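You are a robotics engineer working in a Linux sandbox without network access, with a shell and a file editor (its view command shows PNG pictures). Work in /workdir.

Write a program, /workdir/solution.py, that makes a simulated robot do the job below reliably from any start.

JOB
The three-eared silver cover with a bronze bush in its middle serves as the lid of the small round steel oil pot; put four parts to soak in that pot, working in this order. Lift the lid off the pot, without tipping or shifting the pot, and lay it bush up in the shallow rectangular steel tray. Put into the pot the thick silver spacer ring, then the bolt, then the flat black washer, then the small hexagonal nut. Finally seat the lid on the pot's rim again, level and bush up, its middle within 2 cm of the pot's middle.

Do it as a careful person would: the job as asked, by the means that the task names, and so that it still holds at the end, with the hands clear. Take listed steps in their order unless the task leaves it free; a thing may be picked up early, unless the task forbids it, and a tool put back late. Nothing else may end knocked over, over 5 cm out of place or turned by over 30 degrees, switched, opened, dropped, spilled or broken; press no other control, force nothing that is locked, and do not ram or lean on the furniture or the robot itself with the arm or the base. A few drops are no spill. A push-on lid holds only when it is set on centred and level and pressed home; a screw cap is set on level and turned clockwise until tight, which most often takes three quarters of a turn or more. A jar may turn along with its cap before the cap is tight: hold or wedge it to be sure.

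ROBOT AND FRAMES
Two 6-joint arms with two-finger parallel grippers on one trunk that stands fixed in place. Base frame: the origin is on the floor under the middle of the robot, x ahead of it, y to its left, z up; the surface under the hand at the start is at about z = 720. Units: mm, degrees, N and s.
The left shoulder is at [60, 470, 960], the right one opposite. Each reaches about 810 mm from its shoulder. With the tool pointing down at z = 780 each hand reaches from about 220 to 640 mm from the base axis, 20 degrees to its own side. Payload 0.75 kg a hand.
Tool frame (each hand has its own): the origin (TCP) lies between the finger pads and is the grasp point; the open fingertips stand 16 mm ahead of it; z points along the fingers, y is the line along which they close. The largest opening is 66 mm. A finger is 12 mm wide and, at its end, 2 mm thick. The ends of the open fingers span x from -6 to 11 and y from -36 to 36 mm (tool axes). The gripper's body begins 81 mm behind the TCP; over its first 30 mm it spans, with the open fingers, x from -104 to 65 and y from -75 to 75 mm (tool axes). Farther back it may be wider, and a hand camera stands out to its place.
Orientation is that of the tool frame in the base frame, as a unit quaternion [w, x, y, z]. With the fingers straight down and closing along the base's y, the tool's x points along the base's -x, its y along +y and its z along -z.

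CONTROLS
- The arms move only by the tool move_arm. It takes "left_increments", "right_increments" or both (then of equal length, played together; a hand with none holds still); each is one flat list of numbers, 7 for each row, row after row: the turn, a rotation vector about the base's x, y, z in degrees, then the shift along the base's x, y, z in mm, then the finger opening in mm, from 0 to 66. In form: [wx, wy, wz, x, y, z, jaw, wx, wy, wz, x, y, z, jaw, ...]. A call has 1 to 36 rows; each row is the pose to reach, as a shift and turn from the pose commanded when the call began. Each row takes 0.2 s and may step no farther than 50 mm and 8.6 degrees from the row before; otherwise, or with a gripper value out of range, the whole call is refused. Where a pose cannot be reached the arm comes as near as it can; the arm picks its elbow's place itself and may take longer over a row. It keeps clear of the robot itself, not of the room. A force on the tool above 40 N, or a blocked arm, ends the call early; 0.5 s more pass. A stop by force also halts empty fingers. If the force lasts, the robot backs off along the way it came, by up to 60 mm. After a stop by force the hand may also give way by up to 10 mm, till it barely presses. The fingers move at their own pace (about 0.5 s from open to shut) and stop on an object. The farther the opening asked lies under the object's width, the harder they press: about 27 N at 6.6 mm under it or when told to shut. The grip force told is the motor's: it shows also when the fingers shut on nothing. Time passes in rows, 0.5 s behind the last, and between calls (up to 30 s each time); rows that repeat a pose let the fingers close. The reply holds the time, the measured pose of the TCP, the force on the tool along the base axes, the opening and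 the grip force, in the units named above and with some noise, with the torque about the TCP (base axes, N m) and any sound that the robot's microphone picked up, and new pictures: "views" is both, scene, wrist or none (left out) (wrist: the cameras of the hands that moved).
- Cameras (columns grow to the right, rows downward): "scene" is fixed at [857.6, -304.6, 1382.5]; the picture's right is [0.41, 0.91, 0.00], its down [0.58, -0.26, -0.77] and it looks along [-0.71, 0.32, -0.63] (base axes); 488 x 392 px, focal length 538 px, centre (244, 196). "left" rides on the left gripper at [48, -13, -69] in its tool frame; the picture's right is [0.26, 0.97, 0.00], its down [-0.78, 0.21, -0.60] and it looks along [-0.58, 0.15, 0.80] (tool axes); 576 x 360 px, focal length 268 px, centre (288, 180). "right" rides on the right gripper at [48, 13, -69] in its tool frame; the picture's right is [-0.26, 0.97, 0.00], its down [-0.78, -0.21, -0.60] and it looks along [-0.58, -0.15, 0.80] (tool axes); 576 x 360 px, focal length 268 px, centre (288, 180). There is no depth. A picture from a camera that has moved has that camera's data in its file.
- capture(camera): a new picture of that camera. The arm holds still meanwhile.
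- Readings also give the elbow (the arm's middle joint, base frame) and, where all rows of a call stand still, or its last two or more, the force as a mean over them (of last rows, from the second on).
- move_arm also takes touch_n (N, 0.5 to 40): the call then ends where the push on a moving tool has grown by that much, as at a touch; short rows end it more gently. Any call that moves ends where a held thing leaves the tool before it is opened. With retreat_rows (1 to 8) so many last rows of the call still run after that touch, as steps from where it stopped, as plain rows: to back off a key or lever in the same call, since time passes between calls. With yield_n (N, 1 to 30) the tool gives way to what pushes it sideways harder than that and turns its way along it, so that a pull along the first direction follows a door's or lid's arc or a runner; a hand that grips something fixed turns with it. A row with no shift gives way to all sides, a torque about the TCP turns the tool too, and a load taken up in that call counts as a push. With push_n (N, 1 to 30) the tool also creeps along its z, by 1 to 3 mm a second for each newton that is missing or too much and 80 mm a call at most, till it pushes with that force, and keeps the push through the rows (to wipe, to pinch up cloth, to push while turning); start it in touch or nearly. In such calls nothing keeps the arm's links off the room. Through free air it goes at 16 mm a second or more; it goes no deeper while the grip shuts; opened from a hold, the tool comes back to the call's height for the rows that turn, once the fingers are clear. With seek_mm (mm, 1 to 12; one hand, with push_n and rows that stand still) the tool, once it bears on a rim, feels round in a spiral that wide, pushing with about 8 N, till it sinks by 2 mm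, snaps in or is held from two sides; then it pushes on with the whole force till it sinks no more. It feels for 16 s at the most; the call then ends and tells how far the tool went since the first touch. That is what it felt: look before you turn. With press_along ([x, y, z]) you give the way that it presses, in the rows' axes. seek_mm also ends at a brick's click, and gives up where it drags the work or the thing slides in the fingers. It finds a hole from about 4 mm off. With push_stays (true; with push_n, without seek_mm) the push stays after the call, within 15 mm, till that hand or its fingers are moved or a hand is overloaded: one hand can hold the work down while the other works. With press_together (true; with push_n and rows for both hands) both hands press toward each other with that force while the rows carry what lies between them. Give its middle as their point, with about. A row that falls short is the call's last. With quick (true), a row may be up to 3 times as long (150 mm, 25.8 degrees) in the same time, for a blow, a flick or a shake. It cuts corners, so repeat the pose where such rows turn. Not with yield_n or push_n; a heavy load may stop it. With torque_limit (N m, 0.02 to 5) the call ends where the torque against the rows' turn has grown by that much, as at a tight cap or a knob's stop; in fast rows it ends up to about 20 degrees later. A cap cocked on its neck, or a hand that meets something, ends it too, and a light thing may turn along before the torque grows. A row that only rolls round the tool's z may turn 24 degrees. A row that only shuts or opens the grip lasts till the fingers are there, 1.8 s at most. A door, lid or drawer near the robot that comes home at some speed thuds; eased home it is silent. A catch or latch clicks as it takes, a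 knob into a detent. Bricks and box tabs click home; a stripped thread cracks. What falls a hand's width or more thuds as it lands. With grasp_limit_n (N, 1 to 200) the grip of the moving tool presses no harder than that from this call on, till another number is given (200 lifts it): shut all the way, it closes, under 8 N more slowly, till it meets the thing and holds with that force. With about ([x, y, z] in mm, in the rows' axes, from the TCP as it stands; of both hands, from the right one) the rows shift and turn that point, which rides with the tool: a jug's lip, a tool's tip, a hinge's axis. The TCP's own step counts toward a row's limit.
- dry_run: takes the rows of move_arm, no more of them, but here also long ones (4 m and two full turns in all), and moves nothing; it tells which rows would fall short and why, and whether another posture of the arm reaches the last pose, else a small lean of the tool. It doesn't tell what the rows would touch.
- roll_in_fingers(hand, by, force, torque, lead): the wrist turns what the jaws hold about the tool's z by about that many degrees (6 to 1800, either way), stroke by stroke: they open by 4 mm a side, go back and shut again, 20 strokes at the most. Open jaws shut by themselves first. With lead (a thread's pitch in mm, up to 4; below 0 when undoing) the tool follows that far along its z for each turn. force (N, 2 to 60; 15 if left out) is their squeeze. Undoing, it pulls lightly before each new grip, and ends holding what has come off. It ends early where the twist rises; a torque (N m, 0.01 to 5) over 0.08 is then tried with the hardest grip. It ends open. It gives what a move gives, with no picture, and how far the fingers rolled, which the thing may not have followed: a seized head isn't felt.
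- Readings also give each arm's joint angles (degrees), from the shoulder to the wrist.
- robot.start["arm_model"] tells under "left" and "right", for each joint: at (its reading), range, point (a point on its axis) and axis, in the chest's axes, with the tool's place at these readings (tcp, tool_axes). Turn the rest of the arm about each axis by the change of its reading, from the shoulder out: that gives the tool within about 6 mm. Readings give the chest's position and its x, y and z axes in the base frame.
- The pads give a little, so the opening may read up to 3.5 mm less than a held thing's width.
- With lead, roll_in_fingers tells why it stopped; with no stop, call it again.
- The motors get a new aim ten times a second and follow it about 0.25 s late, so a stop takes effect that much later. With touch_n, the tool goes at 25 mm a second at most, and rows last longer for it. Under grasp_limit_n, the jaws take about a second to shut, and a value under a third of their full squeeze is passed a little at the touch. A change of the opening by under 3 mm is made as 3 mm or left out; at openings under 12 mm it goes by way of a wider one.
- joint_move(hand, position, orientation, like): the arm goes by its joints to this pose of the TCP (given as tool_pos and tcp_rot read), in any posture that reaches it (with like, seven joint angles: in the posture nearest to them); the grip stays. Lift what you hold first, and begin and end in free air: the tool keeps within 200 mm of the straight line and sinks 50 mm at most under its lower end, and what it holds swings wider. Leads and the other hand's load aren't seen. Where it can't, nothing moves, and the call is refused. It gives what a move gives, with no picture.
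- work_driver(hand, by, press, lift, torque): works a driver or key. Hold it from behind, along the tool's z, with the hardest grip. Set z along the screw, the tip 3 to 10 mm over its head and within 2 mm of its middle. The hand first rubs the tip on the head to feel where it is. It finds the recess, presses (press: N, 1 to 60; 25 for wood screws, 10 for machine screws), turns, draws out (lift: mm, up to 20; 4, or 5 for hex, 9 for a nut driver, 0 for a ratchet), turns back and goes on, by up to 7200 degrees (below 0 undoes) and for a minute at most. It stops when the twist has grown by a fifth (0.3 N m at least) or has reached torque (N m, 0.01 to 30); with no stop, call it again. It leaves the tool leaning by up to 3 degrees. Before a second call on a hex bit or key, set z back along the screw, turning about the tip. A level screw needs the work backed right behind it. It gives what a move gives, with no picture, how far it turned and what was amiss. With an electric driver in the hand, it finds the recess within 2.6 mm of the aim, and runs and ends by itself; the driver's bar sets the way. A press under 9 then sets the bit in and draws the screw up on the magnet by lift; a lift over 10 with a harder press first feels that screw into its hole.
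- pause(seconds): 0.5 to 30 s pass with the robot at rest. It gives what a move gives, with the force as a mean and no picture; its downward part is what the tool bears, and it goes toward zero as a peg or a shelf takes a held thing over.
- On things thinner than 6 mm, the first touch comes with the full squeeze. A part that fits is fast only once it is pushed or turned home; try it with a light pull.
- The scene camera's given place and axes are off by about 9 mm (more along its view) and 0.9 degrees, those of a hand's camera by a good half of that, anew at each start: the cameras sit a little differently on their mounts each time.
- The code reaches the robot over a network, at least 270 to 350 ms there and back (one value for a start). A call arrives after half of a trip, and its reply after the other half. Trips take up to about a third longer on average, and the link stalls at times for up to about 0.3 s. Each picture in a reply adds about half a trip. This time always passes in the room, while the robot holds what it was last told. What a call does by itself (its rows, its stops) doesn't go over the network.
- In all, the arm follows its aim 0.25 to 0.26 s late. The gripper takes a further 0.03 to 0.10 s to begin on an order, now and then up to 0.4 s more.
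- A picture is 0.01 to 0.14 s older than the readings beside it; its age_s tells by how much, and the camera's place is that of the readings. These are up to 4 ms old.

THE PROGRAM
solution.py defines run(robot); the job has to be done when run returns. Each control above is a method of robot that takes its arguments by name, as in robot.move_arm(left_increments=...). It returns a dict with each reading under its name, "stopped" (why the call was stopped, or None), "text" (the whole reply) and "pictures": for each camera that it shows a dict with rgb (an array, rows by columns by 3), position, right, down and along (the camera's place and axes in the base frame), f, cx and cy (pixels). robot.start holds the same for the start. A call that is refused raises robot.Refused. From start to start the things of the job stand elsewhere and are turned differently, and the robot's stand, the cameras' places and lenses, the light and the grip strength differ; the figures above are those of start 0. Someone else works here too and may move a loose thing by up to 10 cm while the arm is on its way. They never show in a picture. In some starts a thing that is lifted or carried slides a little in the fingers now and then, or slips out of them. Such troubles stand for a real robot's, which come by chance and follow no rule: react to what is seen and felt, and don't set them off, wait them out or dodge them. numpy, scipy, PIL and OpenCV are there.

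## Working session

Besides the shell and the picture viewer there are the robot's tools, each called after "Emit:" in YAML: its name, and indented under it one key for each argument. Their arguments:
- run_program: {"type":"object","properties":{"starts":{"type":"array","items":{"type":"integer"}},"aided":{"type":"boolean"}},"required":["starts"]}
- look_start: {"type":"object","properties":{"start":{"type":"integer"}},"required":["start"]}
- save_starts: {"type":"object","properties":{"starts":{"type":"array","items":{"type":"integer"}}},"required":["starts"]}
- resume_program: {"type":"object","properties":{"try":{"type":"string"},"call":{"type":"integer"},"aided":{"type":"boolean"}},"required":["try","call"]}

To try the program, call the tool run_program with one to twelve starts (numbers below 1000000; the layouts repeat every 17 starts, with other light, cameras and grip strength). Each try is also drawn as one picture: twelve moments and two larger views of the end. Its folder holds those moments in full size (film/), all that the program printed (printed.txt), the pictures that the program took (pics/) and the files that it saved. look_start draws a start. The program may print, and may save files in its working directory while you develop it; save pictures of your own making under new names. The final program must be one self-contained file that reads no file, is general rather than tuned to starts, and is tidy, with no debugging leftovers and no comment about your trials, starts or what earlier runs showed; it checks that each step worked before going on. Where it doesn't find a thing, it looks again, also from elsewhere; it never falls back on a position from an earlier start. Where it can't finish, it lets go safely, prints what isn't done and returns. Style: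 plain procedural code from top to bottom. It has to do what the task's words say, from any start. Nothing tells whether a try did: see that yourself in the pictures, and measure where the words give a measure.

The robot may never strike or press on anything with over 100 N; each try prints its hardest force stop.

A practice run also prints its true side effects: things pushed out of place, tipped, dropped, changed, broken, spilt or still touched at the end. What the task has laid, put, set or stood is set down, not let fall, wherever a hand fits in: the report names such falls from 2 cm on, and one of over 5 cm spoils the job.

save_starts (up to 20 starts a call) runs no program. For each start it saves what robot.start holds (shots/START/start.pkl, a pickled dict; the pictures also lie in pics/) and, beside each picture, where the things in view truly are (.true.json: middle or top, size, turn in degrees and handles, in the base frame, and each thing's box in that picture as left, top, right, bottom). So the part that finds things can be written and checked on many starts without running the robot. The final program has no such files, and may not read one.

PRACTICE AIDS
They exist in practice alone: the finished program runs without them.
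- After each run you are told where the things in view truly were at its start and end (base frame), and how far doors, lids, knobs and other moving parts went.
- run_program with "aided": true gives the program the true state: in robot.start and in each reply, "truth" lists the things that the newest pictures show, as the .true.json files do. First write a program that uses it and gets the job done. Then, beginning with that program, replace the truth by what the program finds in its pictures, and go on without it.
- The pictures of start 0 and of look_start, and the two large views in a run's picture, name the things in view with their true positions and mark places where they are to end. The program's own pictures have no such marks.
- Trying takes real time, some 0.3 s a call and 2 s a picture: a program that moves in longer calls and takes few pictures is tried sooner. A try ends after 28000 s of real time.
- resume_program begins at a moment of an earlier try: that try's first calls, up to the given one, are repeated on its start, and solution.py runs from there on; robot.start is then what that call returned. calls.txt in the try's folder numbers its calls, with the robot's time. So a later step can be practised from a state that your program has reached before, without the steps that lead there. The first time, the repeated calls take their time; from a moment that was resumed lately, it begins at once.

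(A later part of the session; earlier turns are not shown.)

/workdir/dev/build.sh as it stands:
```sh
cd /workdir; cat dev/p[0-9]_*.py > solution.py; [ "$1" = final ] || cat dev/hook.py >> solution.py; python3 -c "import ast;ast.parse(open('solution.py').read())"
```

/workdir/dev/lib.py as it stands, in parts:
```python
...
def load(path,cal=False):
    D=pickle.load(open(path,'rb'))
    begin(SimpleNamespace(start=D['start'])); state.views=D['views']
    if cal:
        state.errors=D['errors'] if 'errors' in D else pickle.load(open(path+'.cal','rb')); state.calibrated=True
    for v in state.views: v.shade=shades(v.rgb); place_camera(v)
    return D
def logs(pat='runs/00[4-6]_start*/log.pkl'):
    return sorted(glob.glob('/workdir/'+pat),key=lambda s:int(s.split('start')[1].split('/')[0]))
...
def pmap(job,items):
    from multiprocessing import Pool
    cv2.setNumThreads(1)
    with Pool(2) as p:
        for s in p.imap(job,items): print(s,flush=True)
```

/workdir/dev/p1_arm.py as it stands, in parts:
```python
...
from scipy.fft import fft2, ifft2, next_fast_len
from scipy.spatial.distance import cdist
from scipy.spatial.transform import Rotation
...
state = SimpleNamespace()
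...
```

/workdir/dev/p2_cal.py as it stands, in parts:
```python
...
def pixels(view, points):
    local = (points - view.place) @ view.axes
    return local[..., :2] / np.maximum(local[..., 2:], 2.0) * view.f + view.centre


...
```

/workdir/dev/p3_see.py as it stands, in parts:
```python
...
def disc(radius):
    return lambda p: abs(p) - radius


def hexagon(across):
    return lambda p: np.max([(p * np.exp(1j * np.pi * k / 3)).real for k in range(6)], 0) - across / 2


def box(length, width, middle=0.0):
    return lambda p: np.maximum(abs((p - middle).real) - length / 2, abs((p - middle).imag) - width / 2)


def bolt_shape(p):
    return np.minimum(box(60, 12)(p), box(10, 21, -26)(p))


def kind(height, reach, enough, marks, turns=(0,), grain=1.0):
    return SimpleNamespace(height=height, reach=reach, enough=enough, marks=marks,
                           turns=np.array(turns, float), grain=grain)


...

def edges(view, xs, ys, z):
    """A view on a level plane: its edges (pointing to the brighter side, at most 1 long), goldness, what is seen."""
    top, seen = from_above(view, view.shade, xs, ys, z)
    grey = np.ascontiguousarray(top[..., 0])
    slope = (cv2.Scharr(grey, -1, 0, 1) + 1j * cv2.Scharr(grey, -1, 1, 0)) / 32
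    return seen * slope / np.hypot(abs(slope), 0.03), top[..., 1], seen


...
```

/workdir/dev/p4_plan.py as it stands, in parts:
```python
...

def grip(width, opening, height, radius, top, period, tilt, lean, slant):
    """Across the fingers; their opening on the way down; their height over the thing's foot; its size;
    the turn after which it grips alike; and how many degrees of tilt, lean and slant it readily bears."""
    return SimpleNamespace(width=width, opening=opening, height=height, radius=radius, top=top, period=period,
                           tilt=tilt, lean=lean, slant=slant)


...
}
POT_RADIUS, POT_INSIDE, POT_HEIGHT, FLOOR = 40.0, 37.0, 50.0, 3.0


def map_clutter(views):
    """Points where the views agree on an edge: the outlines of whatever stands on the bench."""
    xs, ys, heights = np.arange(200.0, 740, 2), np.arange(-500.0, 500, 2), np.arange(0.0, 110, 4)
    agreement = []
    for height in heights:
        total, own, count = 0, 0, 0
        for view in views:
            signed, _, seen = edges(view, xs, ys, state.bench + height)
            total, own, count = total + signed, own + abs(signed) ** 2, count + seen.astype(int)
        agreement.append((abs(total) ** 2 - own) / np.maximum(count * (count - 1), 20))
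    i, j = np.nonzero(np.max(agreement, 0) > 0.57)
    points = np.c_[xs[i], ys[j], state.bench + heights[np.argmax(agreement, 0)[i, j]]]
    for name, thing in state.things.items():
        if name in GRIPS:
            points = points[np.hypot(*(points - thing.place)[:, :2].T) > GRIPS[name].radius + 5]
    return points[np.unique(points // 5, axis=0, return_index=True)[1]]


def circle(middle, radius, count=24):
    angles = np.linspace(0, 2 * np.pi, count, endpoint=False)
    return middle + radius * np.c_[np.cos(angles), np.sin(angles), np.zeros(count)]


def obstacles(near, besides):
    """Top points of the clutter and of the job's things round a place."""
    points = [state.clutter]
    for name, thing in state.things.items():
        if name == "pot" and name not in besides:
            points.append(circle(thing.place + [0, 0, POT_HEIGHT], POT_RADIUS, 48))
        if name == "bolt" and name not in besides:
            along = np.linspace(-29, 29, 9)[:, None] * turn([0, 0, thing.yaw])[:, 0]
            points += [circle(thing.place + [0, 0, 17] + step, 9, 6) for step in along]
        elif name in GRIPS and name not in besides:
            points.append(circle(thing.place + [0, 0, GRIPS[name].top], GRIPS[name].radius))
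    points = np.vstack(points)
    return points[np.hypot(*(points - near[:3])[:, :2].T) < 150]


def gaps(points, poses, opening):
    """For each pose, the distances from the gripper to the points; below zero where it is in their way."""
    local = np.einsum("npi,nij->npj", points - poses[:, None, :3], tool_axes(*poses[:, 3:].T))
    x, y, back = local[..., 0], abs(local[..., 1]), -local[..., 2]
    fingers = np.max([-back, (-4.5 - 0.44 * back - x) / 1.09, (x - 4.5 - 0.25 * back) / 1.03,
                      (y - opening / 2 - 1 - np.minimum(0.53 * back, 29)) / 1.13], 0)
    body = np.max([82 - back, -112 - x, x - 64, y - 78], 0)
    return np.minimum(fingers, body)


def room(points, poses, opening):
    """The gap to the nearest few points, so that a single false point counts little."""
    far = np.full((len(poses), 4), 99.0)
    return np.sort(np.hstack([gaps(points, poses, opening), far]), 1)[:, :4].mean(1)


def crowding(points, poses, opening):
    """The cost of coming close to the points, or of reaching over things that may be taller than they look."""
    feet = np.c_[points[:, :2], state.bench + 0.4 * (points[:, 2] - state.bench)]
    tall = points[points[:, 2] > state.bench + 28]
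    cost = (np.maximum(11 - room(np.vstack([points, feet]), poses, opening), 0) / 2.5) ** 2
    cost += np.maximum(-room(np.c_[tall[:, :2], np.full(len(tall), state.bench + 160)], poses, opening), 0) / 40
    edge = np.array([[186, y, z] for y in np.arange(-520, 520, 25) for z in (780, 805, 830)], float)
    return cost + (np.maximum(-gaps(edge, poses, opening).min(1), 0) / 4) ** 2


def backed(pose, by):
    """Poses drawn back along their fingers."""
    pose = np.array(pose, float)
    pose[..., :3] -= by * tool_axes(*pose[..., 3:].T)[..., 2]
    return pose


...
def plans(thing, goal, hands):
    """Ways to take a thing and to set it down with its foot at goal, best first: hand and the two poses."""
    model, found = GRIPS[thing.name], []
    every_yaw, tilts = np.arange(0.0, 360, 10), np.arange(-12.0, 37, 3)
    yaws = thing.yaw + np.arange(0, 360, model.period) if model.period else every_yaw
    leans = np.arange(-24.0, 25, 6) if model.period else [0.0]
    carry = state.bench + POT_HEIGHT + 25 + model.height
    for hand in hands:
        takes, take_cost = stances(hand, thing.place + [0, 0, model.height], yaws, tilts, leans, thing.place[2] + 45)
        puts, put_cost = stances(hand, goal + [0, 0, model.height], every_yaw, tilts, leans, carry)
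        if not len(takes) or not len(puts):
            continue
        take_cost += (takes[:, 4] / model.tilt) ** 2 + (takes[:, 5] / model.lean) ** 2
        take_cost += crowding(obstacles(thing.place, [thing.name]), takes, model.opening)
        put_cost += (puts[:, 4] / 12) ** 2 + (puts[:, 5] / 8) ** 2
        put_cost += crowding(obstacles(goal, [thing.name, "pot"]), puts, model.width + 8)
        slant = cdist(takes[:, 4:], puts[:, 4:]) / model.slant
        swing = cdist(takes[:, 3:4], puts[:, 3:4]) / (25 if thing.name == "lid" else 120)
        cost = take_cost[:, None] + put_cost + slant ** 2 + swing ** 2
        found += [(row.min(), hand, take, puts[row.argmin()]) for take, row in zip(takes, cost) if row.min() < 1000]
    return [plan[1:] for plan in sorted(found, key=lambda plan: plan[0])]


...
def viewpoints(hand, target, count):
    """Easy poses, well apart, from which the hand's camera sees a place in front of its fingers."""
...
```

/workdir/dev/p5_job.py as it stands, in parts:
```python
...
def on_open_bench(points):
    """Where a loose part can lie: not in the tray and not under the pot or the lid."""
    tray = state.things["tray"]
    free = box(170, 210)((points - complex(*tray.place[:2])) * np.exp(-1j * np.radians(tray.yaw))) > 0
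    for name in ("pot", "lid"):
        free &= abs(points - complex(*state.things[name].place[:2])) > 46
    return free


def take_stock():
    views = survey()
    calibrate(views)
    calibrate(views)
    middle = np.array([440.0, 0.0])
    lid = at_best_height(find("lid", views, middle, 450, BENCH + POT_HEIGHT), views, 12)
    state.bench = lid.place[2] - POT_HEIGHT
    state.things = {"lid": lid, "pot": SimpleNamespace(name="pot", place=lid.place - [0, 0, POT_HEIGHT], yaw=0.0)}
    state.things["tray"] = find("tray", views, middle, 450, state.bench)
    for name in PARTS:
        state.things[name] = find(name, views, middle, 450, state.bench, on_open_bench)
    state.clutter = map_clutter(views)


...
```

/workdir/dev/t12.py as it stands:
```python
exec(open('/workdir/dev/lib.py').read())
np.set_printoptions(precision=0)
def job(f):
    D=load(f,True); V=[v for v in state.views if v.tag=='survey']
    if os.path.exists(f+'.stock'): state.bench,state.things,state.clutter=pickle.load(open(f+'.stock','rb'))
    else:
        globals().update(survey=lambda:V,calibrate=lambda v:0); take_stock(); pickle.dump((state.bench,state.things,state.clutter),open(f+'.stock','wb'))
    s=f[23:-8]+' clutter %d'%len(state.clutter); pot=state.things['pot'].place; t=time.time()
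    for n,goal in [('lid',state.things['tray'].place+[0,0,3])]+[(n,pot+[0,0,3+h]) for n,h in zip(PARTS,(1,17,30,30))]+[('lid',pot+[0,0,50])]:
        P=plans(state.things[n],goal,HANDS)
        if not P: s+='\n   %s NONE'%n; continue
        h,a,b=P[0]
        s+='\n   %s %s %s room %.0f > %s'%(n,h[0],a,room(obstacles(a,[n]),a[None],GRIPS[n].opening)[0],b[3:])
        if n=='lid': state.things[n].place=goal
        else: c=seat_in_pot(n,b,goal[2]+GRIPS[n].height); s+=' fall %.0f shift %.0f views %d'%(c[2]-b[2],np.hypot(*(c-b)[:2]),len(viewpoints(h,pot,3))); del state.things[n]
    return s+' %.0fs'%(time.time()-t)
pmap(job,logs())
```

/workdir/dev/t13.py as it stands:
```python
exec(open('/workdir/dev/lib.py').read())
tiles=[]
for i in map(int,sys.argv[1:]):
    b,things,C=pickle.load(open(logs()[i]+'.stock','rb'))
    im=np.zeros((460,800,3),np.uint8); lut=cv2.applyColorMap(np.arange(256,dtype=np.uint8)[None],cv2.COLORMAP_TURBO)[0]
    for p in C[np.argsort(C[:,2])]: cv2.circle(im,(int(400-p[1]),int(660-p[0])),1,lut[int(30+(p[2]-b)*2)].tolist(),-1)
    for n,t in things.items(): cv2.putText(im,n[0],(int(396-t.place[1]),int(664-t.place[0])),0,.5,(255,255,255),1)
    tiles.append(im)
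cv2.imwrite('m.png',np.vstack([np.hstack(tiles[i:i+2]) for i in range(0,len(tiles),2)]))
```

View /workdir/m.png

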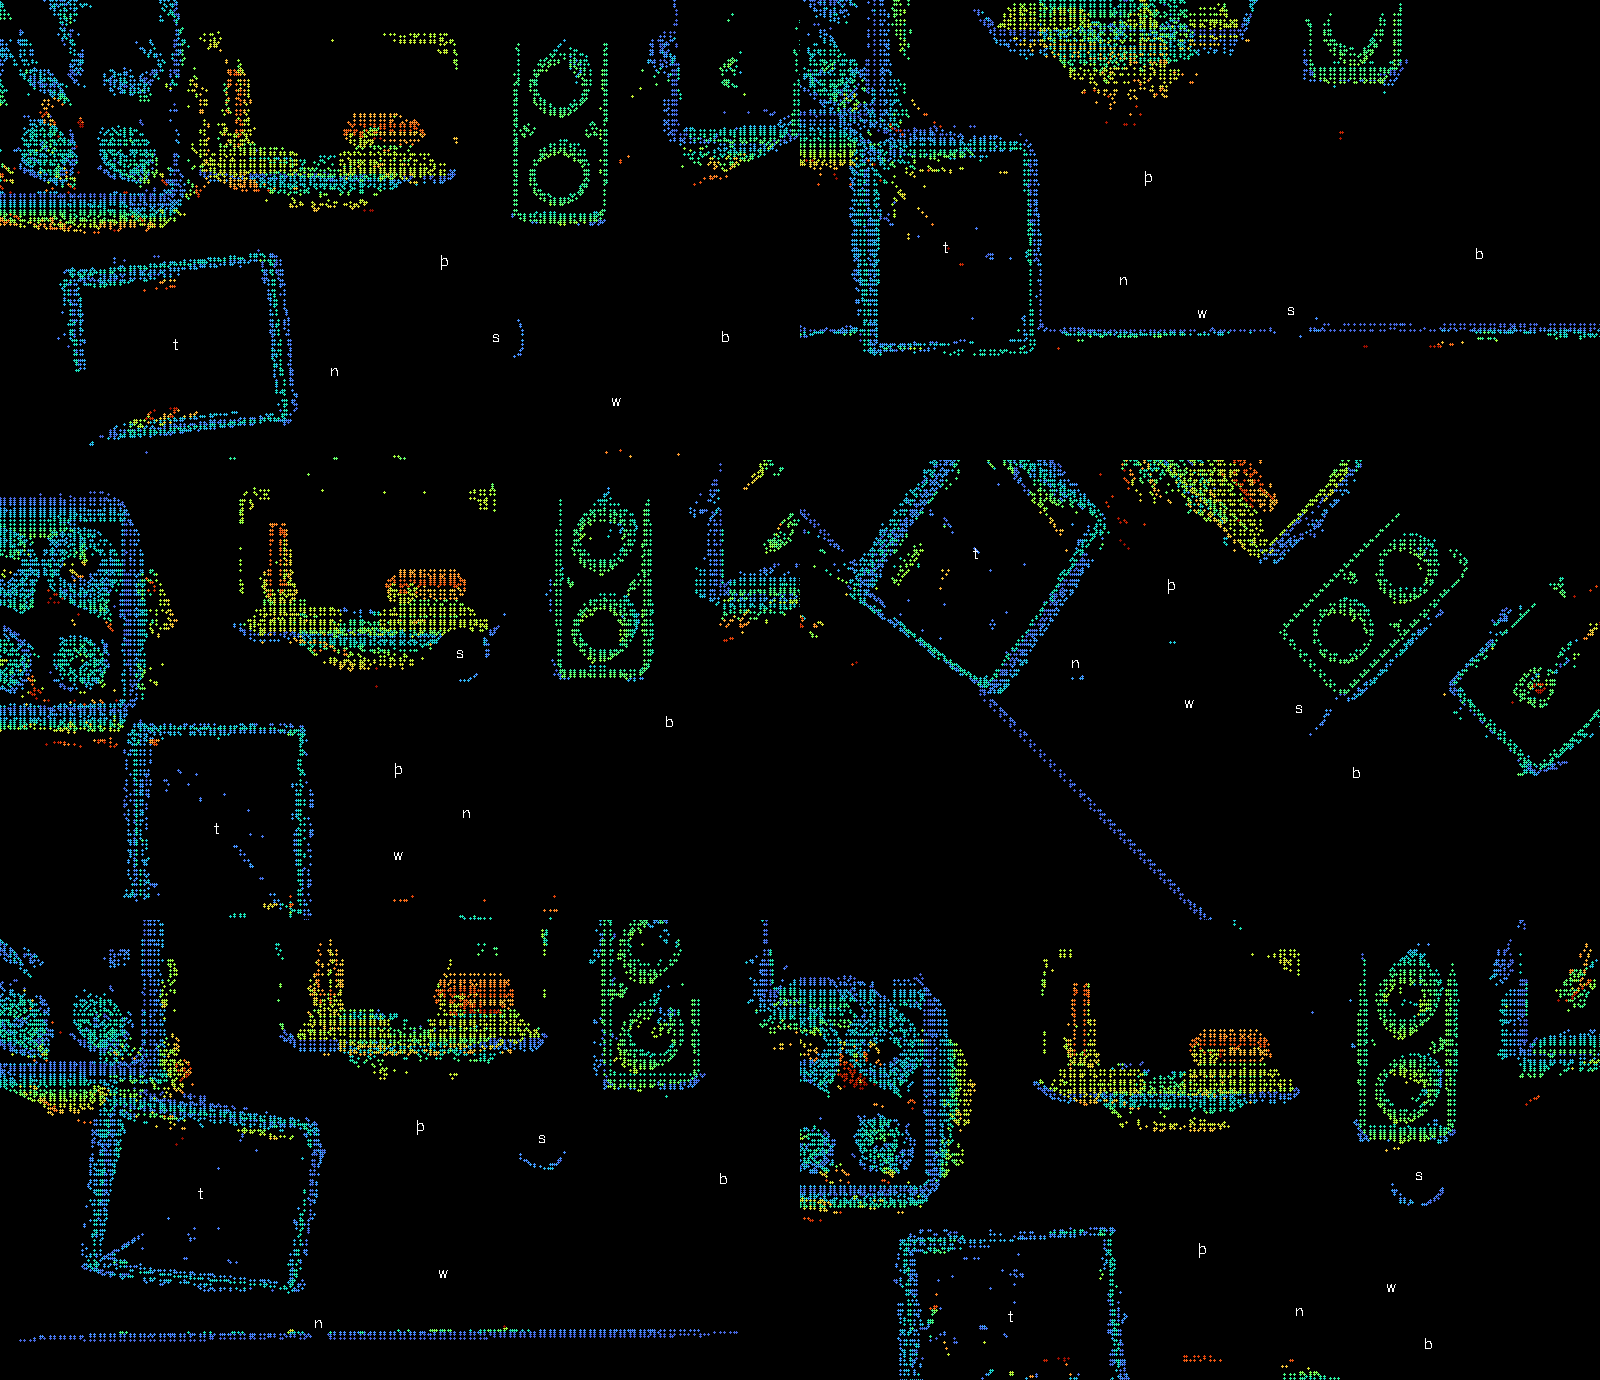

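```bash
cd /workdir && python3 - <<'E'
s=open('/workdir/dev/p4_plan.py').read()
i=s.index("def map_clutter("); j=s.index("def circle(")
s=s[:i]+'''def map_clutter(views):
    """Points where the views agree on an edge: the outlines of whatever else stands on the bench."""
    xs, ys = np.arange(200.0, 740, 2), np.arange(-500.0, 500, 2)
    found = []
    for z in state.bench + np.arange(0.0, 100, 4):
        total, own, count = 0, 0, 0
        for view in views:
            signed, _, seen = edges(view, xs, ys, z)
            total, own, count = total + signed, own + abs(signed) ** 2, count + seen.astype(int)
        agreement = (abs(total) ** 2 - own) / np.maximum(count * (count - 1), 20)
        i, j = np.nonzero(agreement > 0.5)
        found.append(np.c_[xs[i], ys[j], np.full(len(i), z), agreement[i, j]])
    found = np.vstack(found)
    points, wins = found[:, :3], 0
    for view in views:      # of the points on one ray, only the one most agreed on is real
        column, row = pixels(view, points).round().astype(int).T
        inside = np.flatnonzero((column >= 0) & (column < view.open.shape[1]) & (row >= 0) & (row < len(view.open)))
        inside = inside[view.open[row[inside], column[inside]] > 0]
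        best, votes = np.zeros(view.open.shape, np.float32), np.zeros(len(points))
        np.maximum.at(best, (row[inside], column[inside]), found[inside, 3])
        best = cv2.dilate(best, np.ones((3, 3)))
        votes[inside] = np.where(found[inside, 3] > best[row[inside], column[inside]] - 0.04, 1, -1)
        wins = wins + votes
    points = points[wins > 0]
    for name, thing in state.things.items():
        points = points[from_outline(thing, points[:, 0] + 1j * points[:, 1]) > 8]
    points = points[np.unique(points // 4, axis=0, return_index=True)[1]]
    return points[cKDTree(points).query_ball_point(points, 10, return_length=True) > 4]


def from_outline(thing, points):
    """How far points (x + iy) lie outside a thing, seen from above."""
    return KINDS[thing.name].outline((points - complex(*thing.place[:2])) * np.exp(-1j * np.radians(thing.yaw)))


'''+s[j:]
i=s.index("def obstacles("); j=s.index("def gaps(")
s=s[:i]+'''def obstacles(near, besides):
    """Top points of the clutter and of the job's things round a place."""
    ticks = np.arange(-150.0, 150, 3)
    grid = (near[0] + ticks[:, None] + 1j * (near[1] + ticks)).ravel()
    points = [state.clutter[np.hypot(*(state.clutter - near)[:, :2].T) < 150]]
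    for name, thing in state.things.items():
        if name not in besides:
            edge = grid[abs(from_outline(thing, grid) + 1) < 1.5]
            points.append(np.c_[edge.real, edge.imag, np.full(len(edge), thing.place[2] + KINDS[name].top)])
    return np.vstack(points)


'''+s[j:]
i=s.index("def crowding("); j=s.index("def backed(")
s=s[:i]+'''def crowding(points, poses, opening):
    """The cost of coming near the points, the bench's edge or the robot's stand, or of reaching over tall things."""
    height = points[:, 2] - state.bench
    flat, standing, tall = points[height < 7], points[height >= 7], points[height > 28]
    feet = (standing - [0, 0, state.bench]) * [1, 1, 0.4] + [0, 0, state.bench]
    stand = np.array([[186, y, z] for y in np.arange(-520, 520, 25) for z in (780, 805, 830)], float)
    return ((np.maximum(10 - room(np.vstack([standing, feet]), poses, opening), 0) / 2.5) ** 2
            + np.clip(5 - room(flat, poses, opening), 0, 5) / 3
            + np.maximum(-room(tall * [1, 1, 0] + [0, 0, state.bench + 160], poses, opening), 0) / 80
            + (np.maximum(-gaps(stand, poses, opening).min(1), 0) / 4) ** 2)


'''+s[j:]
i=s.index("def grip("); j=s.index("POT_RADIUS, POT_INSIDE")
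s=s[:i]+'''def grip(width, opening, height, radius, period, tilt, lean, slant):
    """Width across the fingers; their opening on the way down; their height over the thing's foot; its radius;
    the turn after which it grips alike; and how many degrees of tilt, lean and slant it readily bears."""
    return SimpleNamespace(width=width, opening=opening, height=height, radius=radius, period=period,
                           tilt=tilt, lean=lean, slant=slant)


GRIPS = {
    "lid": grip(52, 66, 10.5, 50, 0, 12, 2, 0.01),
    "spacer": grip(42, 58, 9, 21, 0, 10, 4, 9),
    "bolt": grip(10, 26, 0.5, 31, 180, 12, 7, 14),
    "washer": grip(25, 40, 0, 12.5, 0, 4, 1, 25),
    "nut": grip(16, 32, 0.5, 9.5, 60, 10, 5, 25),
}
'''+s[j:]
s=s.replace("POT_RADIUS, POT_INSIDE, POT_HEIGHT, FLOOR = 40.0, 37.0, 50.0, 3.0","POT_INSIDE, POT_HEIGHT, FLOOR = 37.0, 50.0, 3.0")
s=s.replace('''        take_cost += crowding(obstacles(thing.place, [thing.name]), takes, model.opening)''','''        besides = ["lid", "pot"] if thing.name == "lid" else [thing.name]
        take_cost += crowding(obstacles(thing.place, besides), takes, model.opening)''')
open('/workdir/dev/p4_plan.py','w').write(s)
s=open('/workdir/dev/p3_see.py').read()
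i=s.index("def kind("); j=s.index("def edges(")
s=s[:i]+'''def kind(outline, top, height, reach, enough, marks, turns=(0,), grain=1.0):
    """A thing's outline and top; the height, reach and least score of its marks; the turns and grain to try."""
    return SimpleNamespace(outline=outline, top=top, height=height, reach=reach, enough=enough, marks=marks,
                           turns=np.array(turns, float), grain=grain)


# "dark" and "bright" tell how the inside differs, "edge" is either, "plain" has no edges, "busy" has many inside
KINDS = {
    "lid": kind(disc(50), 31, 31, 18, 0.45, [("dark", disc(10.5)), ("edge", disc(14)), ("gold", disc(12.2))]),
    "pot": kind(disc(40), 50, 50, 44, 0.4, [("edge", disc(39))]),
    "tray": kind(box(170, 210), 25, 25, 145, 0.43,
                 [("edge", box(168, 4, 103j)), ("edge", box(168, 4, -103j)),
                  ("edge", box(4, 208, 83)), ("edge", box(4, 208, -83))], range(0, 180, 3), 2.0),
    "spacer": kind(disc(21), 16, 16, 25, 0.57, [("dark", disc(9)), ("edge", disc(21)), ("plain", disc(15))]),
    "bolt": kind(bolt_shape, 17, 8, 44, 0.41,
                 [("busy", bolt_shape), ("bright", box(52, 5, 3)), ("dark", lambda p: bolt_shape(p) - 3)],
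                 range(0, 360, 6)),
    "washer": kind(disc(12.5), 3, 2.5, 20, 0.55, [("bright", disc(9.3)), ("dark", disc(12.5)), ("plain", disc(4))]),
    "nut": kind(disc(9.5), 8, 7, 22, 0.56, [("dark", disc(4.2)), ("bright", hexagon(15)), ("plain", disc(17))],
                range(0, 60, 10)),
}


'''+s[j:]
open('/workdir/dev/p3_see.py','w').write(s)
s=open('/workdir/dev/p5_job.py').read()
i=s.index('''    tray = state.things["tray"]\n    free'''); j=s.index("def take_stock")
s=s[:i]+'''    return np.min([from_outline(state.things[name], points) for name in ("tray", "pot", "lid")], 0) > 0


'''+s[j:]
open('/workdir/dev/p5_job.py','w').write(s)
s=open('/workdir/dev/p1_arm.py').read()
s=s.replace("from scipy.spatial.distance","from scipy.spatial import cKDTree\nfrom scipy.spatial.distance")
open('/workdir/dev/p1_arm.py','w').write(s)
E
cat > dev/t14.py <<'E'
exec(open('/workdir/dev/lib.py').read())
def job(f):
    D=load(f,True); V=[v for v in state.views if v.tag=='survey']
    state.bench,state.things,_=pickle.load(open(f+'.stock','rb'))
    C=map_clutter(V); pickle.dump((state.bench,state.things,C),open(f+'.stock','wb')); return len(C)
pmap(job,[logs()[int(i)] for i in sys.argv[1:]] or logs())
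E
time python3 dev/t14.py | xargs; python3 dev/t13.py 0 10 2 13 12 16
```

```text
3942 5097 5283 5092 5760 6516 5184 5837 4906 5494 3805 4329 5775 2512 4758 5228 2152
real	0m52.537s
user	1m32.655s
sys	0m5.506s
```

View /workdir/m.png

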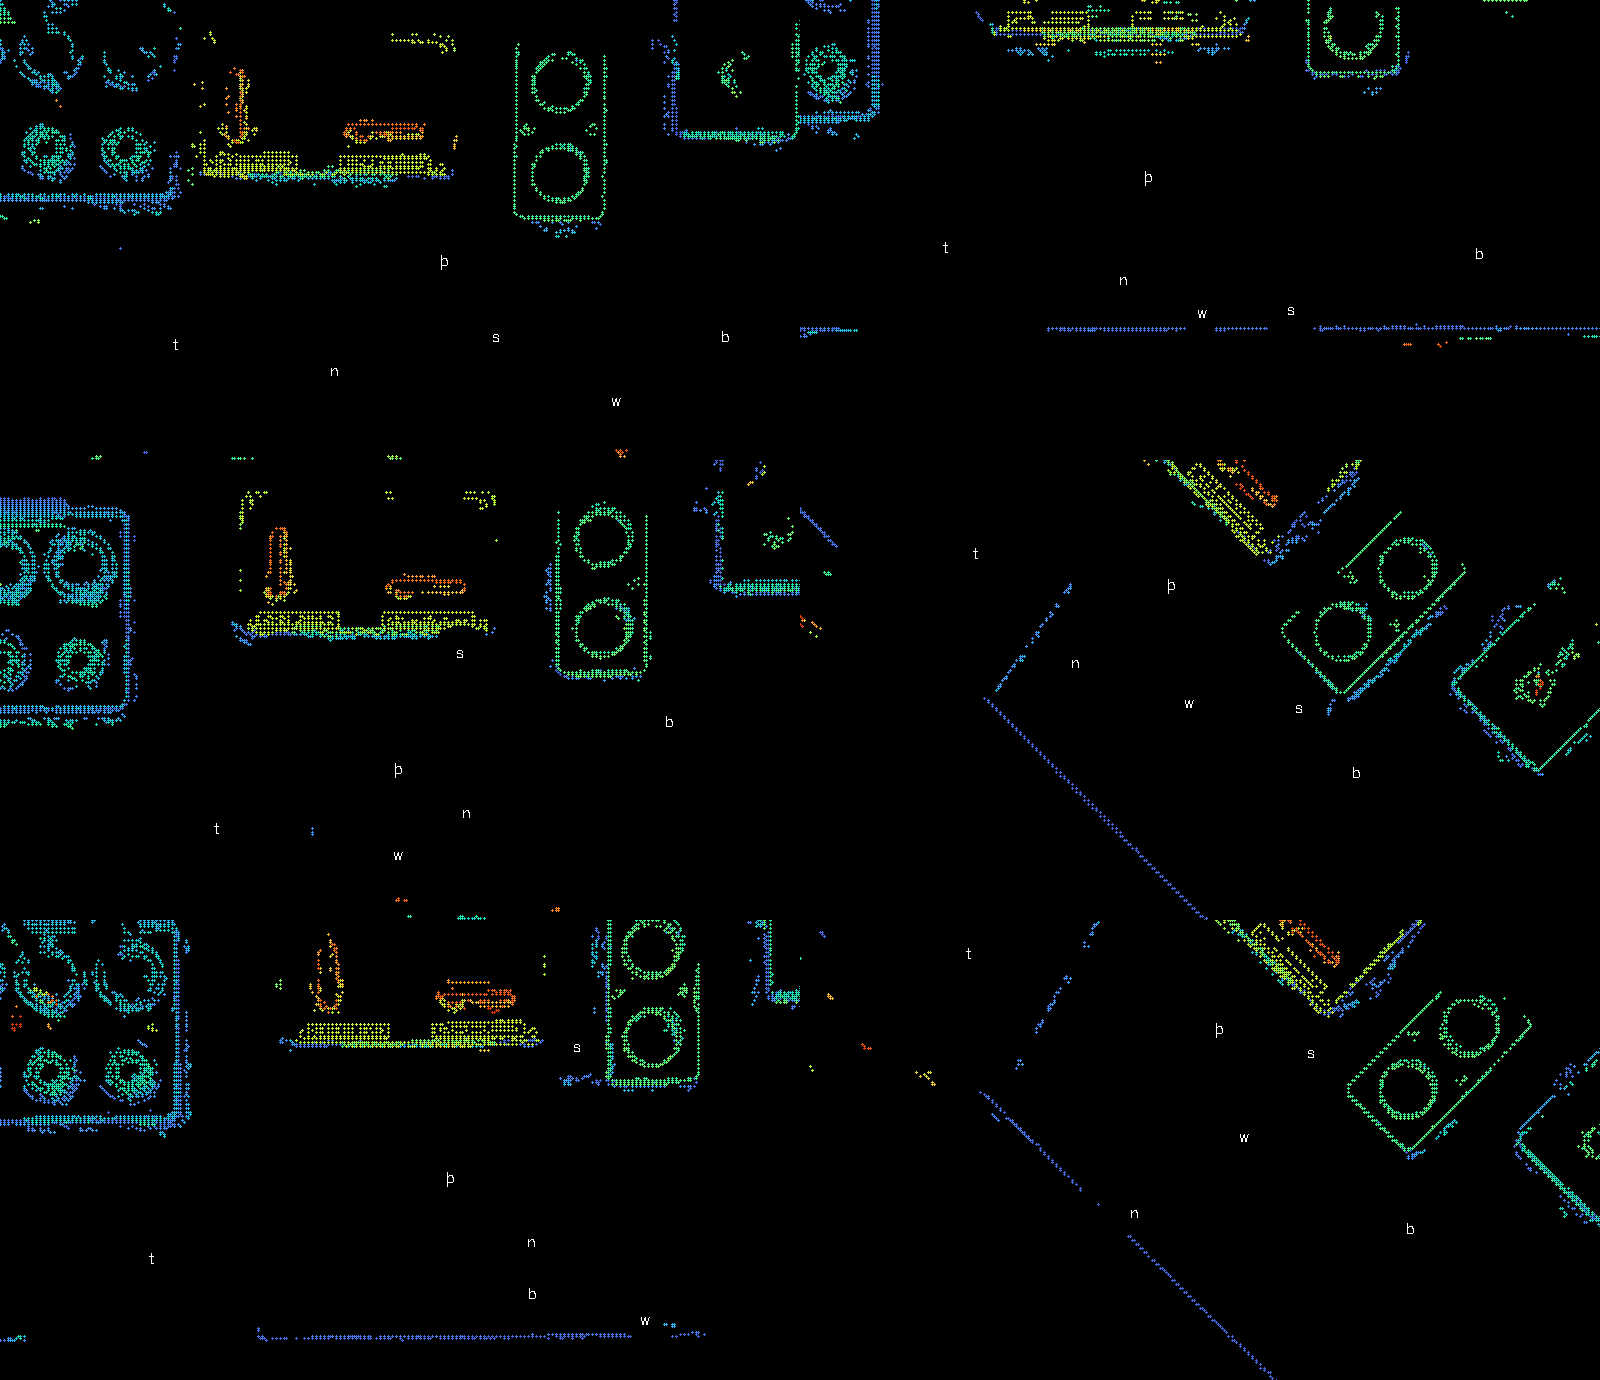

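```bash
cd /workdir && python3 - <<'E'
s=open('/workdir/dev/p4_plan.py').read()
s=s.replace("np.arange(200.0, 740, 2)","np.arange(228.0, 740, 2)")
s=s.replace('''        points = points[from_outline(thing, points[:, 0] + 1j * points[:, 1]) > 8]
''','''        own_height = (points[:, 2] > state.bench + 3) & (points[:, 2] < thing.place[2] + KINDS[name].top + 9)
        points = points[from_outline(thing, points[:, 0] + 1j * points[:, 1]) > np.where(own_height, 12, 2)]
''')
open('/workdir/dev/p4_plan.py','w').write(s)
s=open('/workdir/dev/t12.py').read()
s=s.replace("s+='\\n   %s %s %s room %.0f > %s'%(n,h[0],a,room(obstacles(a,[n]),a[None],GRIPS[n].opening)[0],b[3:])","O=obstacles(a[:3],[n]+['pot']*(n=='lid')); s+=' |%s %s %d,%d,%d r%.0f>%d,%d,%d'%(n[:2],h[0].upper(),*a[3:],room(O[O[:,2]>state.bench+7],a[None],GRIPS[n].opening)[0],*b[3:])")
s=s.replace("s+=' fall %.0f shift %.0f views %d'%(c[2]-b[2],np.hypot(*(c-b)[:2]),len(viewpoints(h,pot,3)))","s+=' f%.0f'%(c[2]-b[2])").replace("+' clutter %d'%len(state.clutter)","")
open('/workdir/dev/t12.py','w').write(s)
E
python3 dev/t14.py | xargs; python3 dev/t12.py; bash dev/build.sh
```

```text
3917 5087 5259 5038 5683 6494 5176 5750 4883 5438 3802 4364 5777 2480 4718 5230 2137
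0 |li L -59,9,0 r44>-59,9,0 |sp R 69,0,0 r13>80,0,0 f23 |bo R 103,-6,0 r99>90,-3,0 f0 |wa R 10,0,0 r36>50,0,0 f0 |nu R 45,3,0 r13>80,0,0 f0 |li L -59,9,0 r29>-59,9,0 8s
1 |li L -49,3,0 r72>-50,3,0 |sp R 50,3,0 r47>50,3,0 f23 |bo R 67,6,-24 r3>60,3,-6 f0 |wa R 0,-3,0 r25>40,3,0 f0 |nu R 87,0,0 r19>70,3,0 f0 |li L -50,3,0 r40>-49,3,0 7s
2 |li L -50,0,0 r56>-49,0,0 |sp R 180,-6,0 r9>100,-3,0 f23 |bo R -12,0,0 r16>30,0,0 f0 |wa L -10,0,0 r18>-40,0,0 f0 |nu R 80,3,0 r12>70,0,0 f0 |li L -49,0,0 r34>-50,0,0 7s
3 |li L -59,9,0 r44>-60,9,0 |sp R 9,0,0 r12>60,0,0 f22 |bo R 85,0,0 r13>90,0,0 f0 |wa R 60,0,0 r32>90,0,0 f0 |nu R 79,0,0 r32>90,0,0 f0 |li L -60,9,0 r30>-59,9,0 7s
4 |li R 70,24,0 r47>70,24,0 |sp R 60,0,0 r15>80,0,0 f23 |bo R 39,-3,6 r21>80,0,0 f0 |wa R 50,0,0 r13>80,0,0 f0 |nu R 82,0,0 r32>90,0,0 f0 |li R 70,24,0 r23>70,24,0 9s
5 |li L -49,12,0 r51>-49,12,0 |sp R 30,0,0 r54>29,0,0 f22 |bo R 0,-6,0 r99>19,-3,0 f0 |wa R 10,-3,0 r99>29,0,0 f0 |nu R 50,3,0 r9>70,0,0 f0 |li L -49,12,0 r32>-49,12,0 7s
6 |li L -59,6,0 r41>-59,6,0 |sp R 59,0,0 r32>90,0,0 f23 |bo R 75,0,0 r38>90,0,0 f0 |wa R 80,0,0 r32>90,0,0 f0 |nu L -39,3,0 r11>-59,9,0 f0 |li L -59,6,0 r34>-59,6,0 9s
7 |li L -90,0,0 r86>-90,0,0 |sp R 20,0,0 r14>50,0,0 f22 |bo R 61,-12,18 r49>60,-6,6 f5 |wa R 49,0,0 r41>60,0,0 f0 |nu R 7,0,0 r19>40,0,0 f0 |li L -90,0,0 r36>-90,0,0 6s
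8 |li L -49,-3,0 r61>-50,-3,0 |sp R 70,3,0 r45>60,6,0 f23 |bo R -35,3,0 r32>40,6,0 f0 |wa L 0,6,0 r6>-39,0,0 f0 |nu L -57,-6,-6 r7>-59,0,0 f0 |li L -50,-3,0 r33>-49,-3,0 6s
9 |li R 60,15,0 r44>60,15,0 |sp R 60,0,0 r29>80,0,0 f23 |bo R 69,0,0 r17>90,0,0 f0 |wa R 49,-3,0 r99>80,0,0 f0 |nu R 97,0,0 r32>90,0,0 f0 |li R 60,15,0 r43>60,15,0 10s
10 |li L -50,6,0 r73>-50,6,0 |sp L -59,15,0 r31>-50,9,0 f23 |bo R 15,3,0 r8>49,27,0 f10 |wa L -79,0,0 r32>-50,6,0 f0 |nu L -42,3,0 r28>-50,6,0 f0 |li L -50,6,0 r34>-50,6,0 5s
11 |li L -60,27,0 r44>-79,27,0 |sp R 40,3,0 r19>39,9,0 f23 |bo R 68,3,0 r39>49,9,0 f0 |wa R 40,0,0 r32>49,9,0 f0 |nu R 14,3,0 r10>39,9,0 f0 |li L -79,27,0 r24>-60,27,0 6s
12 |li L -70,12,0 r71>-80,12,0 |sp R 100,9,0 r6>70,6,0 f23 |bo R -44,0,0 r18>19,0,0 f0 |wa R 89,0,0 r16>70,0,0 f0 |nu R 57,0,0 r32>49,0,0 f0 |li L -60,9,0 r30>-59,9,0 6s
13 |li L -39,18,0 r57>-39,18,0 |sp L -49,27,0 r19>-39,21,0 f25 |bo R 78,9,0 r35>40,33,0 f14 |wa L -70,3,0 r28>-39,18,0 f0 |nu L -24,3,0 r22>-39,18,0 f0 |li L -39,18,0 r31>-39,18,0 5s
14 |li L -50,12,0 r42>-50,12,0 |sp R 19,3,0 r22>50,6,0 f23 |bo R 86,0,0 r42>60,6,0 f0 |wa R 60,0,0 r32>60,6,0 f0 |nu R 7,0,6 r21>40,6,0 f0 |li L -50,12,0 r31>-50,12,0 7s
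15 |li L -50,0,0 r39>-49,0,0 |sp R 60,0,0 r12>30,0,0 f22 |bo R 40,-3,0 r58>30,0,0 f0 |wa R 0,0,0 r32>30,0,0 f0 |nu L -2,9,0 r8>-30,0,0 f0 |li L -49,0,0 r34>-50,0,0 7s
16 |li L -39,30,0 r56>-39,30,0 |sp R 29,15,0 r12>30,27,0 f27 |bo R 113,6,0 r34>50,24,0 f8 |wa R 80,0,0 r14>50,24,0 f0 |nu R 37,12,0 r69>40,24,0 f0 |li L -39,30,0 r13>-39,30,0 5s
```

Emit:
run_program:
  starts: [0]
  aided: true

```text
start 0: the program ran to its end; ended at 225 s after 98 calls; force stops 0; side effects: none; picture: runs/007_start0/film.png
truly, at the start (base frame, mm): bearing end cover middle [400.0, -40.0, 780.0], turned -90.0 degrees; steel drip tray top [313.0, 227.0, 723.0], turned 7.0 degrees; steel spacer middle [325.0, -94.0, 728.0], turned 87.0 degrees; assembly oil pot middle [400.0, -40.0, 745.0], turned -90.0 degrees; bolt middle [327.0, -323.0, 729.0], turned -76.0 degrees; black steel washer middle [262.0, -214.0, 721.0], turned 49.0 degrees; nut middle [289.0, 69.0, 724.0], turned -73.0 degrees; bronze bush middle [400.0, -40.0, 791.0], slid to 0.0 (shut 0.0, open 11.0); black clamp lever middle [530.0, 29.0, 794.0], turned to 0.0 degrees (shut 0.0, open 90.0); gauge power key middle [578.0, -330.0, 855.0], slid to -0.0 (shut 0.0, open 2.0); red air valve middle [546.0, 170.0, 794.0], turned to 90.0 degrees (shut 0.0, open 90.0); steel drip tray middle [313.0, 227.0, 732.0], turned 7.0 degrees; gauge lifting lever middle [595.0, -374.0, 858.0], turned to -0.0 degrees (shut 0.0, open 60.0); gauge plunger middle [590.0, -330.0, 801.0], slid to -0.0 (shut 0.0, open 37.0); taper roller bearing middle [510.0, 280.0, 735.0], turned 0.0 degrees; bearing outer ring middle [605.0, 278.0, 732.0], turned -90.0 degrees
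truly, at the end (base frame, mm): bearing end cover middle [308.0, 220.0, 734.0], turned -82.0 degrees; steel drip tray top [313.0, 227.0, 723.0], turned 7.0 degrees; steel spacer middle [325.0, -94.0, 728.0], turned 87.0 degrees; assembly oil pot middle [400.0, -40.0, 745.0], turned -90.0 degrees; bolt middle [327.0, -323.0, 729.0], turned -76.0 degrees; black steel washer middle [262.0, -214.0, 721.0], turned 49.0 degrees; nut middle [289.0, 69.0, 724.0], turned -73.0 degrees; black clamp lever middle [530.0, 29.0, 794.0], turned to 0.0 degrees (shut 0.0, open 90.0); bronze bush middle [308.0, 220.0, 745.0], slid to 0.0 (shut 0.0, open 11.0); steel drip tray middle [313.0, 227.0, 732.0], turned 7.0 degrees; taper roller bearing middle [510.0, 280.0, 735.0], turned 0.0 degrees; red air valve middle [546.0, 170.0, 794.0], turned to 90.0 degrees (shut 0.0, open 90.0); blue parts tray middle [560.0, 400.0, 729.0], turned -90.0 degrees
truly, parts that move: bronze bush slides from 0 (shut) to 11 (open) mm: 0 at the start, 0 to 0 on the way, 0 at the end; black clamp lever turns from 0 (shut) to 90 (open) degrees: 0 at the start, 0 to 0 on the way, 0 at the end; gauge power key slides from 0 (shut) to 2 (open) mm: -0 at the start, -0 to -0 on the way, -0 at the end; red air valve turns from 0 (shut) to 90 (open) degrees: 90 at the start, 90 to 90 on the way, 90 at the end; gauge lifting lever turns from 0 (shut) to 60 (open) degrees: -0 at the start, -0 to -0 on the way, -0 at the end; gauge plunger slides from 0 (shut) to 37 (open) mm: -0 at the start, -0 to -0 on the way, -0 at the end; bolts drawer slides from 0 (shut) to 360 (open) mm: 0 at the start, 0 to 0 on the way, 0 at the end; plugs drawer slides from 0 (shut) to 360 (open) mm: 0 at the start, 0 to 0 on the way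, 0 at the end
Traceback (most recent call last):
  File "solution.py", line 945, in run
    _run(R())
    ~~~~^^^^^
  File "solution.py", line 884, in run
    transfer(name, pot + [0, 0, FLOOR + height])
    ~~~~~~~~^^^^^^^^^^^^^^^^^^^^^^^^^^^^^^^^^^^^
  File "solution.py", line 908, in g
    r = f(*a, **k)
  File "solution.py", line 859, in transfer
    raise RuntimeError("not taken")
RuntimeError: not taken
```

```bash
cd /workdir && wc -l solution.py dev/p*.py && cut -c1-230 runs/007_start0/trace.txt | head -70
cat > dev/show.py <<'E'
import pickle,sys,cv2,numpy as np
D=pickle.load(open('/workdir/runs/%s/log.pkl'%sys.argv[1],'rb'))
ims=[]
for i in map(int,sys.argv[2:]):
    im=D['views'][i].rgb.copy(); cv2.putText(im,str(i),(4,16),0,.6,(255,255,0),1); ims.append(im)
k=min(3,len(ims)) if len(ims)!=4 else 2
ims+=[ims[0]*0]*(-len(ims)%k)
cv2.imwrite('/workdir/m.png',np.vstack([np.hstack(ims[i:i+k]) for i in range(0,len(ims),k)])[...,::-1])
E
```

```text
  951 solution.py
  285 dev/p1_arm.py
  124 dev/p2_cal.py
  138 dev/p3_see.py
  177 dev/p4_plan.py
  163 dev/p5_job.py
   19 dev/plat.py
 1857 total
 48  99.7 find lid [20] [440.   0.] 450 770.0 -> lid[397.1 -43.5 770. ] y0 s0.62 
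 48  99.7 at_best_height lid[397.1 -43.5 770. ] y0 s0.62 [20] 12 -> lid[398.8 -42.9 766.4] y0 s0.73 
 48  99.7 find tray [20] [440.   0.] 450 716.4 -> tray[314.1 223.8 716.4] y6 s0.63 
 48  99.7 find spacer [20] [440.   0.] 450 716.4  -> spacer[323.2 -95.4 716.4] y0 s0.77 
 48  99.7 find bolt [20] [440.   0.] 450 716.4  -> bolt[ 322.8 -324.7  716.4] y284 s0.54 
 48  99.7 find washer [20] [440.   0.] 450 716.4  -> washer[ 258.6 -214.6  716.4] y0 s0.83 
 48  99.7 find nut [20] [440.   0.] 450 716.4  -> nut[288.7  66.5 716.4] y40 s0.72 
 49  99.7 allowed left [398.8 -42.9 776.9 -60.    9.    0. ] -> True 
 51 133.6 sink_to left [394.5 -35.4 831.9 -60.    9.    0. ] -> None miss [-0.2  0.9  8.1  0.1  0.1 -1.2] lag [-0.1 -1.3 -7.8  0.7 -1.   0.1] w 65.9 F [2.9, -5.0, 6.2]
 52 133.6 look left take view 20
 52 133.6 find lid [1] [398.8 -42.9 766.4] 30 766.4 -> lid[397.6 -43.8 766.4] y0 s0.65 
 53 137.1 lower left [395.9 -40.8 799.3 -60.    9.    0. ] -> -4.5 miss [-1.5  2.8 -4.5  0.1 -0.5  0.1] lag [ 1.3 -4.  -3.3  0.2 -1.2 -0. ] w 65.9 F [-2.5, 6.6, 4.3]
 54 137.1 look left take view 21
 54 137.1 find lid [1] [397.6 -43.8 766.4] 30 766.4 -> lid[397.7 -43.2 766.4] y0 s0.73 
 55 139.9 lower left [397.7 -43.2 777.6 -60.    9.    0. ] -> -1.3 miss [-0.9  0.3 -1.3 -0.4 -0.5  0. ] lag [ 2.1 -4.3 -2.1 -0.2 -1.4  0.3] w 65.9 F [-15.3, 24.3, 3.9]
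 56 139.9    truth bearing end cover [400.0, -43.0, 780.0] yaw -87.0 tilt 0
 56 141.6 set_jaw left 0 -> None miss [ 0.7 -1.2 -1.2 -0.3  0.1  0.1] lag [ 2.1 -4.3 -2.1 -0.2 -1.4  0.3] w 50.3 F [-3.6, 7.5, 4.6]
 57 141.6    truth bearing end cover [392.0, -30.0, 782.0] yaw -87.0 tilt 2
 57 143.5 rise left 22 -> None miss [ -8.4  12.3 -20.1  -0.5  -3.5  -2.4] lag [ 2.1 -4.3 -2.1 -0.2 -1.4  0.3] w 50.1 F [-7.1, 9.6, -7.4]
 57 143.5 take left lid [398.8 -42.9 776.9 -60.    9.    0. ] -> True 
 58 143.5    truth bearing end cover [310.0, 226.0, 807.0] yaw -87.0 tilt 1
 59 148.4    truth bearing end cover [309.0, 228.0, 807.0] yaw -86.0 tilt 1
 60 149.7    truth bearing end cover [313.0, 225.0, 801.0] yaw -86.0 tilt 3
 60 151.5 sink_to left [314.1 223.8 790.4 -60.    9.    0. ] -> None miss [-1.4 -0.6  9.4 -0.2  0.3 -1.1] lag [ 1.2 -0.  -9.3  0.7 -0.8  0.3] w 50.1 F [1.4, -1.6, 4.9]
 60 151.5 carry left [314.1 223.8 726.4 -60.    9.    0. ] -> None 
 61 151.5 look left transfer view 22
 62 151.5    truth bearing end cover [316.0, 225.0, 785.0] yaw -86.0 tilt 3
 62 153.8 lower left [314.1 223.8 782.4 -60.    9.    0. ] -> 1.0 miss [ 0.9  0.1  1.  -0.   0.3 -0.1] lag [  0.4  -0.2 -10.2   1.   -0.8   0.3] w 50.1 F [2.2, -2.0, 4.2]
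 63 153.8    truth bearing end cover [315.0, 226.0, 774.0] yaw -86.0 tilt 3
 63 155.5 lower left [314.1 223.8 774.4 -60.    9.    0. ] -> -1.1 miss [ 0.5  1.2 -1.1 -0.1  0.2 -0. ] lag [ 0.1 -1.5 -9.   1.2 -0.8  0.5] w 50.1 F [2.1, -0.6, 5.5]
 64 155.5    truth bearing end cover [311.0, 227.0, 765.0] yaw -86.0 tilt 2
 64 157.2 lower left [314.1 223.8 766.4 -60.    9.    0. ] -> -2.1 miss [-3.1  2.2 -2.1  0.5 -0.8 -0.4] lag [ 2.9 -3.7 -6.9  0.7 -1.5 -0.1] w 50.1 F [-4.5, 5.9, 3.9]
 65 157.2    truth bearing end cover [314.0, 225.0, 760.0] yaw -87.0 tilt 2
 65 158.9 lower left [314.1 223.8 758.4 -60.    9.    0. ] -> 0.3 miss [-0.8  0.2  0.3 -0.4 -0.2  0. ] lag [ 3.5 -3.9 -7.2  0.5 -1.5  0.3] w 50.1 F [-6.5, 5.5, 4.3]
 66 158.9    truth bearing end cover [316.0, 223.0, 753.0] yaw -86.0 tilt 3
 66 160.7 lower left [314.1 223.8 750.4 -60.    9.    0. ] -> 1.2 miss [ 1.7 -1.7  1.2  0.   0.5  0.2] lag [ 2.  -2.2 -8.4  0.8 -1.1  0.3] w 50.1 F [0.8, -0.4, 5.0]
 67 160.7    truth bearing end cover [314.0, 224.0, 744.0] yaw -86.0 tilt 2
 67 162.4 lower left [314.1 223.8 742.4 -60.    9.    0. ] -> -0.1 miss [-0.4 -0.5 -0.1  0.1 -0.2  0.2] lag [ 2.3 -1.7 -8.4  0.6 -1.   0.2] w 50.1 F [0.8, 0.6, 5.8]
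 68 162.4    truth bearing end cover [313.0, 225.0, 736.0] yaw -86.0 tilt 2
 68 164.2 lower left [314.1 223.8 734.4 -60.    9.    0. ] -> 0.1 miss [-1.1 -0.1  0.1 -0.1 -0.1 -0.2] lag [ 3.3 -1.6 -8.5  0.5 -1.2  0.3] w 50.1 F [-1.8, 0.5, 4.6]
 69 164.2    truth bearing end cover [316.0, 224.0, 734.0] yaw -85.0 tilt 0
 69 165.9 lower left [314.1 223.8 726.4 -60.    9.    0. ] -> 6.3 miss [ 1.4 -1.4  6.3 -0.2  0.5  0.1] lag [ 3.3 -1.6 -8.5  0.5 -1.2  0.3] w 50.0 F [-7.6, 4.0, 20.3]
 69 165.9 set_down left [314.1 223.8 726.4 -60.    9.    0. ] -> 6.3 
 70 165.9 look left transfer view 23
 71 165.9    truth bearing end cover [311.0, 221.0, 734.0] yaw -84.0 tilt 0
 71 168.2 set_jaw left 66 -> None miss [ 3.8 -0.8  6.4  0.1  0.9  0.2] lag [ 3.3 -1.6 -8.5  0.5 -1.2  0.3] w 65.9 F [-4.5, 4.6, 18.8]
 72 168.2    truth bearing end cover [308.0, 220.0, 734.0] yaw -82.0 tilt 0
 72 171.1 rise left 45 -> None miss [-11.8   6.7   5.2  -0.1  -1.6  -3.4] lag [ 3.3 -1.6 -8.5  0.5 -1.2  0.3] w 65.9 F [-1.7, 0.9, -12.5]
 74 174.2 look left look_round view 24
 76 179.2 look left look_round view 25
 79 188.4 look left look_round view 26
 79 188.4 transfer lid [314.1 223.8 719.4] -> None 
 80 188.4 allowed right [323.2 -95.4 725.4  70.    0.    0. ] -> True 
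 85 204.8 sink_to right [323.2 -95.4 780.4  70.    0.    0. ] -> None miss [0.1 0.5 6.6 0.2 0.5 0.7] lag [-0.3 -0.1 -6.6 -0.6 -0.6 -0.2] w 58.0 F [1.6, 3.5, 5.7]
 86 204.8 look right take view 27
 86 204.8 find spacer [1] [323.2 -95.4 716.4] 30 716.4 -> None 
 86 204.8 take right spacer [323.2 -95.4 725.4  70.    0.    0. ] -> False 
 87 204.8 allowed right [323.2 -95.4 725.4  70.    0.    0. ] -> True 
 89 211.3 sink_to right [323.2 -95.4 780.4  70.    0.    0. ] -> None miss [-0.7  0.4  6.6 -0.1  0.5  0.9] lag [ 0.4  0.1 -6.5 -0.6 -0.7  0.2] w 58.0 F [1.4, 1.5, 5.1]
 90 211.3 look right take view 28
 90 211.3 find spacer [1] [323.2 -95.4 716.4] 30 716.4 -> None 
 90 211.3 take right spacer [323.2 -95.4 725.4  70.    0.    0. ] -> False 
 91 211.3 allowed right [323.2 -95.4 725.4  70.    0.    0. ] -> True 
 93 217.7 sink_to right [323.2 -95.4 780.4  70.    0.    0. ] -> None miss [-0.6  0.2  5.9  0.   0.6  0.8] lag [ 0.3  0.3 -5.9 -0.7 -0.6 -0. ] w 58.0 F [0.6, 1.8, 4.9]
 94 217.7 look right take view 29
 94 217.7 find spacer [1] [323.2 -95.4 716.4] 30 716.4 -> None 
 94 217.7 take right spacer [323.2 -95.4 725.4  70.    0.    0. ] -> False 
 95 217.7 allowed right [323.2 -95.4 725.4  70.    0.    0. ] -> True 
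 97 224.0 sink_to right [323.2 -95.4 780.4  70.    0.    0. ] -> None miss [-0.3  0.1  6.5  0.   0.9  0.7] lag [ 0.1  0.4 -6.5 -1.  -0.4 -0. ] w 58.0 F [2.0, 3.2, 6.2]
 98 224.0 look right take view 30
```

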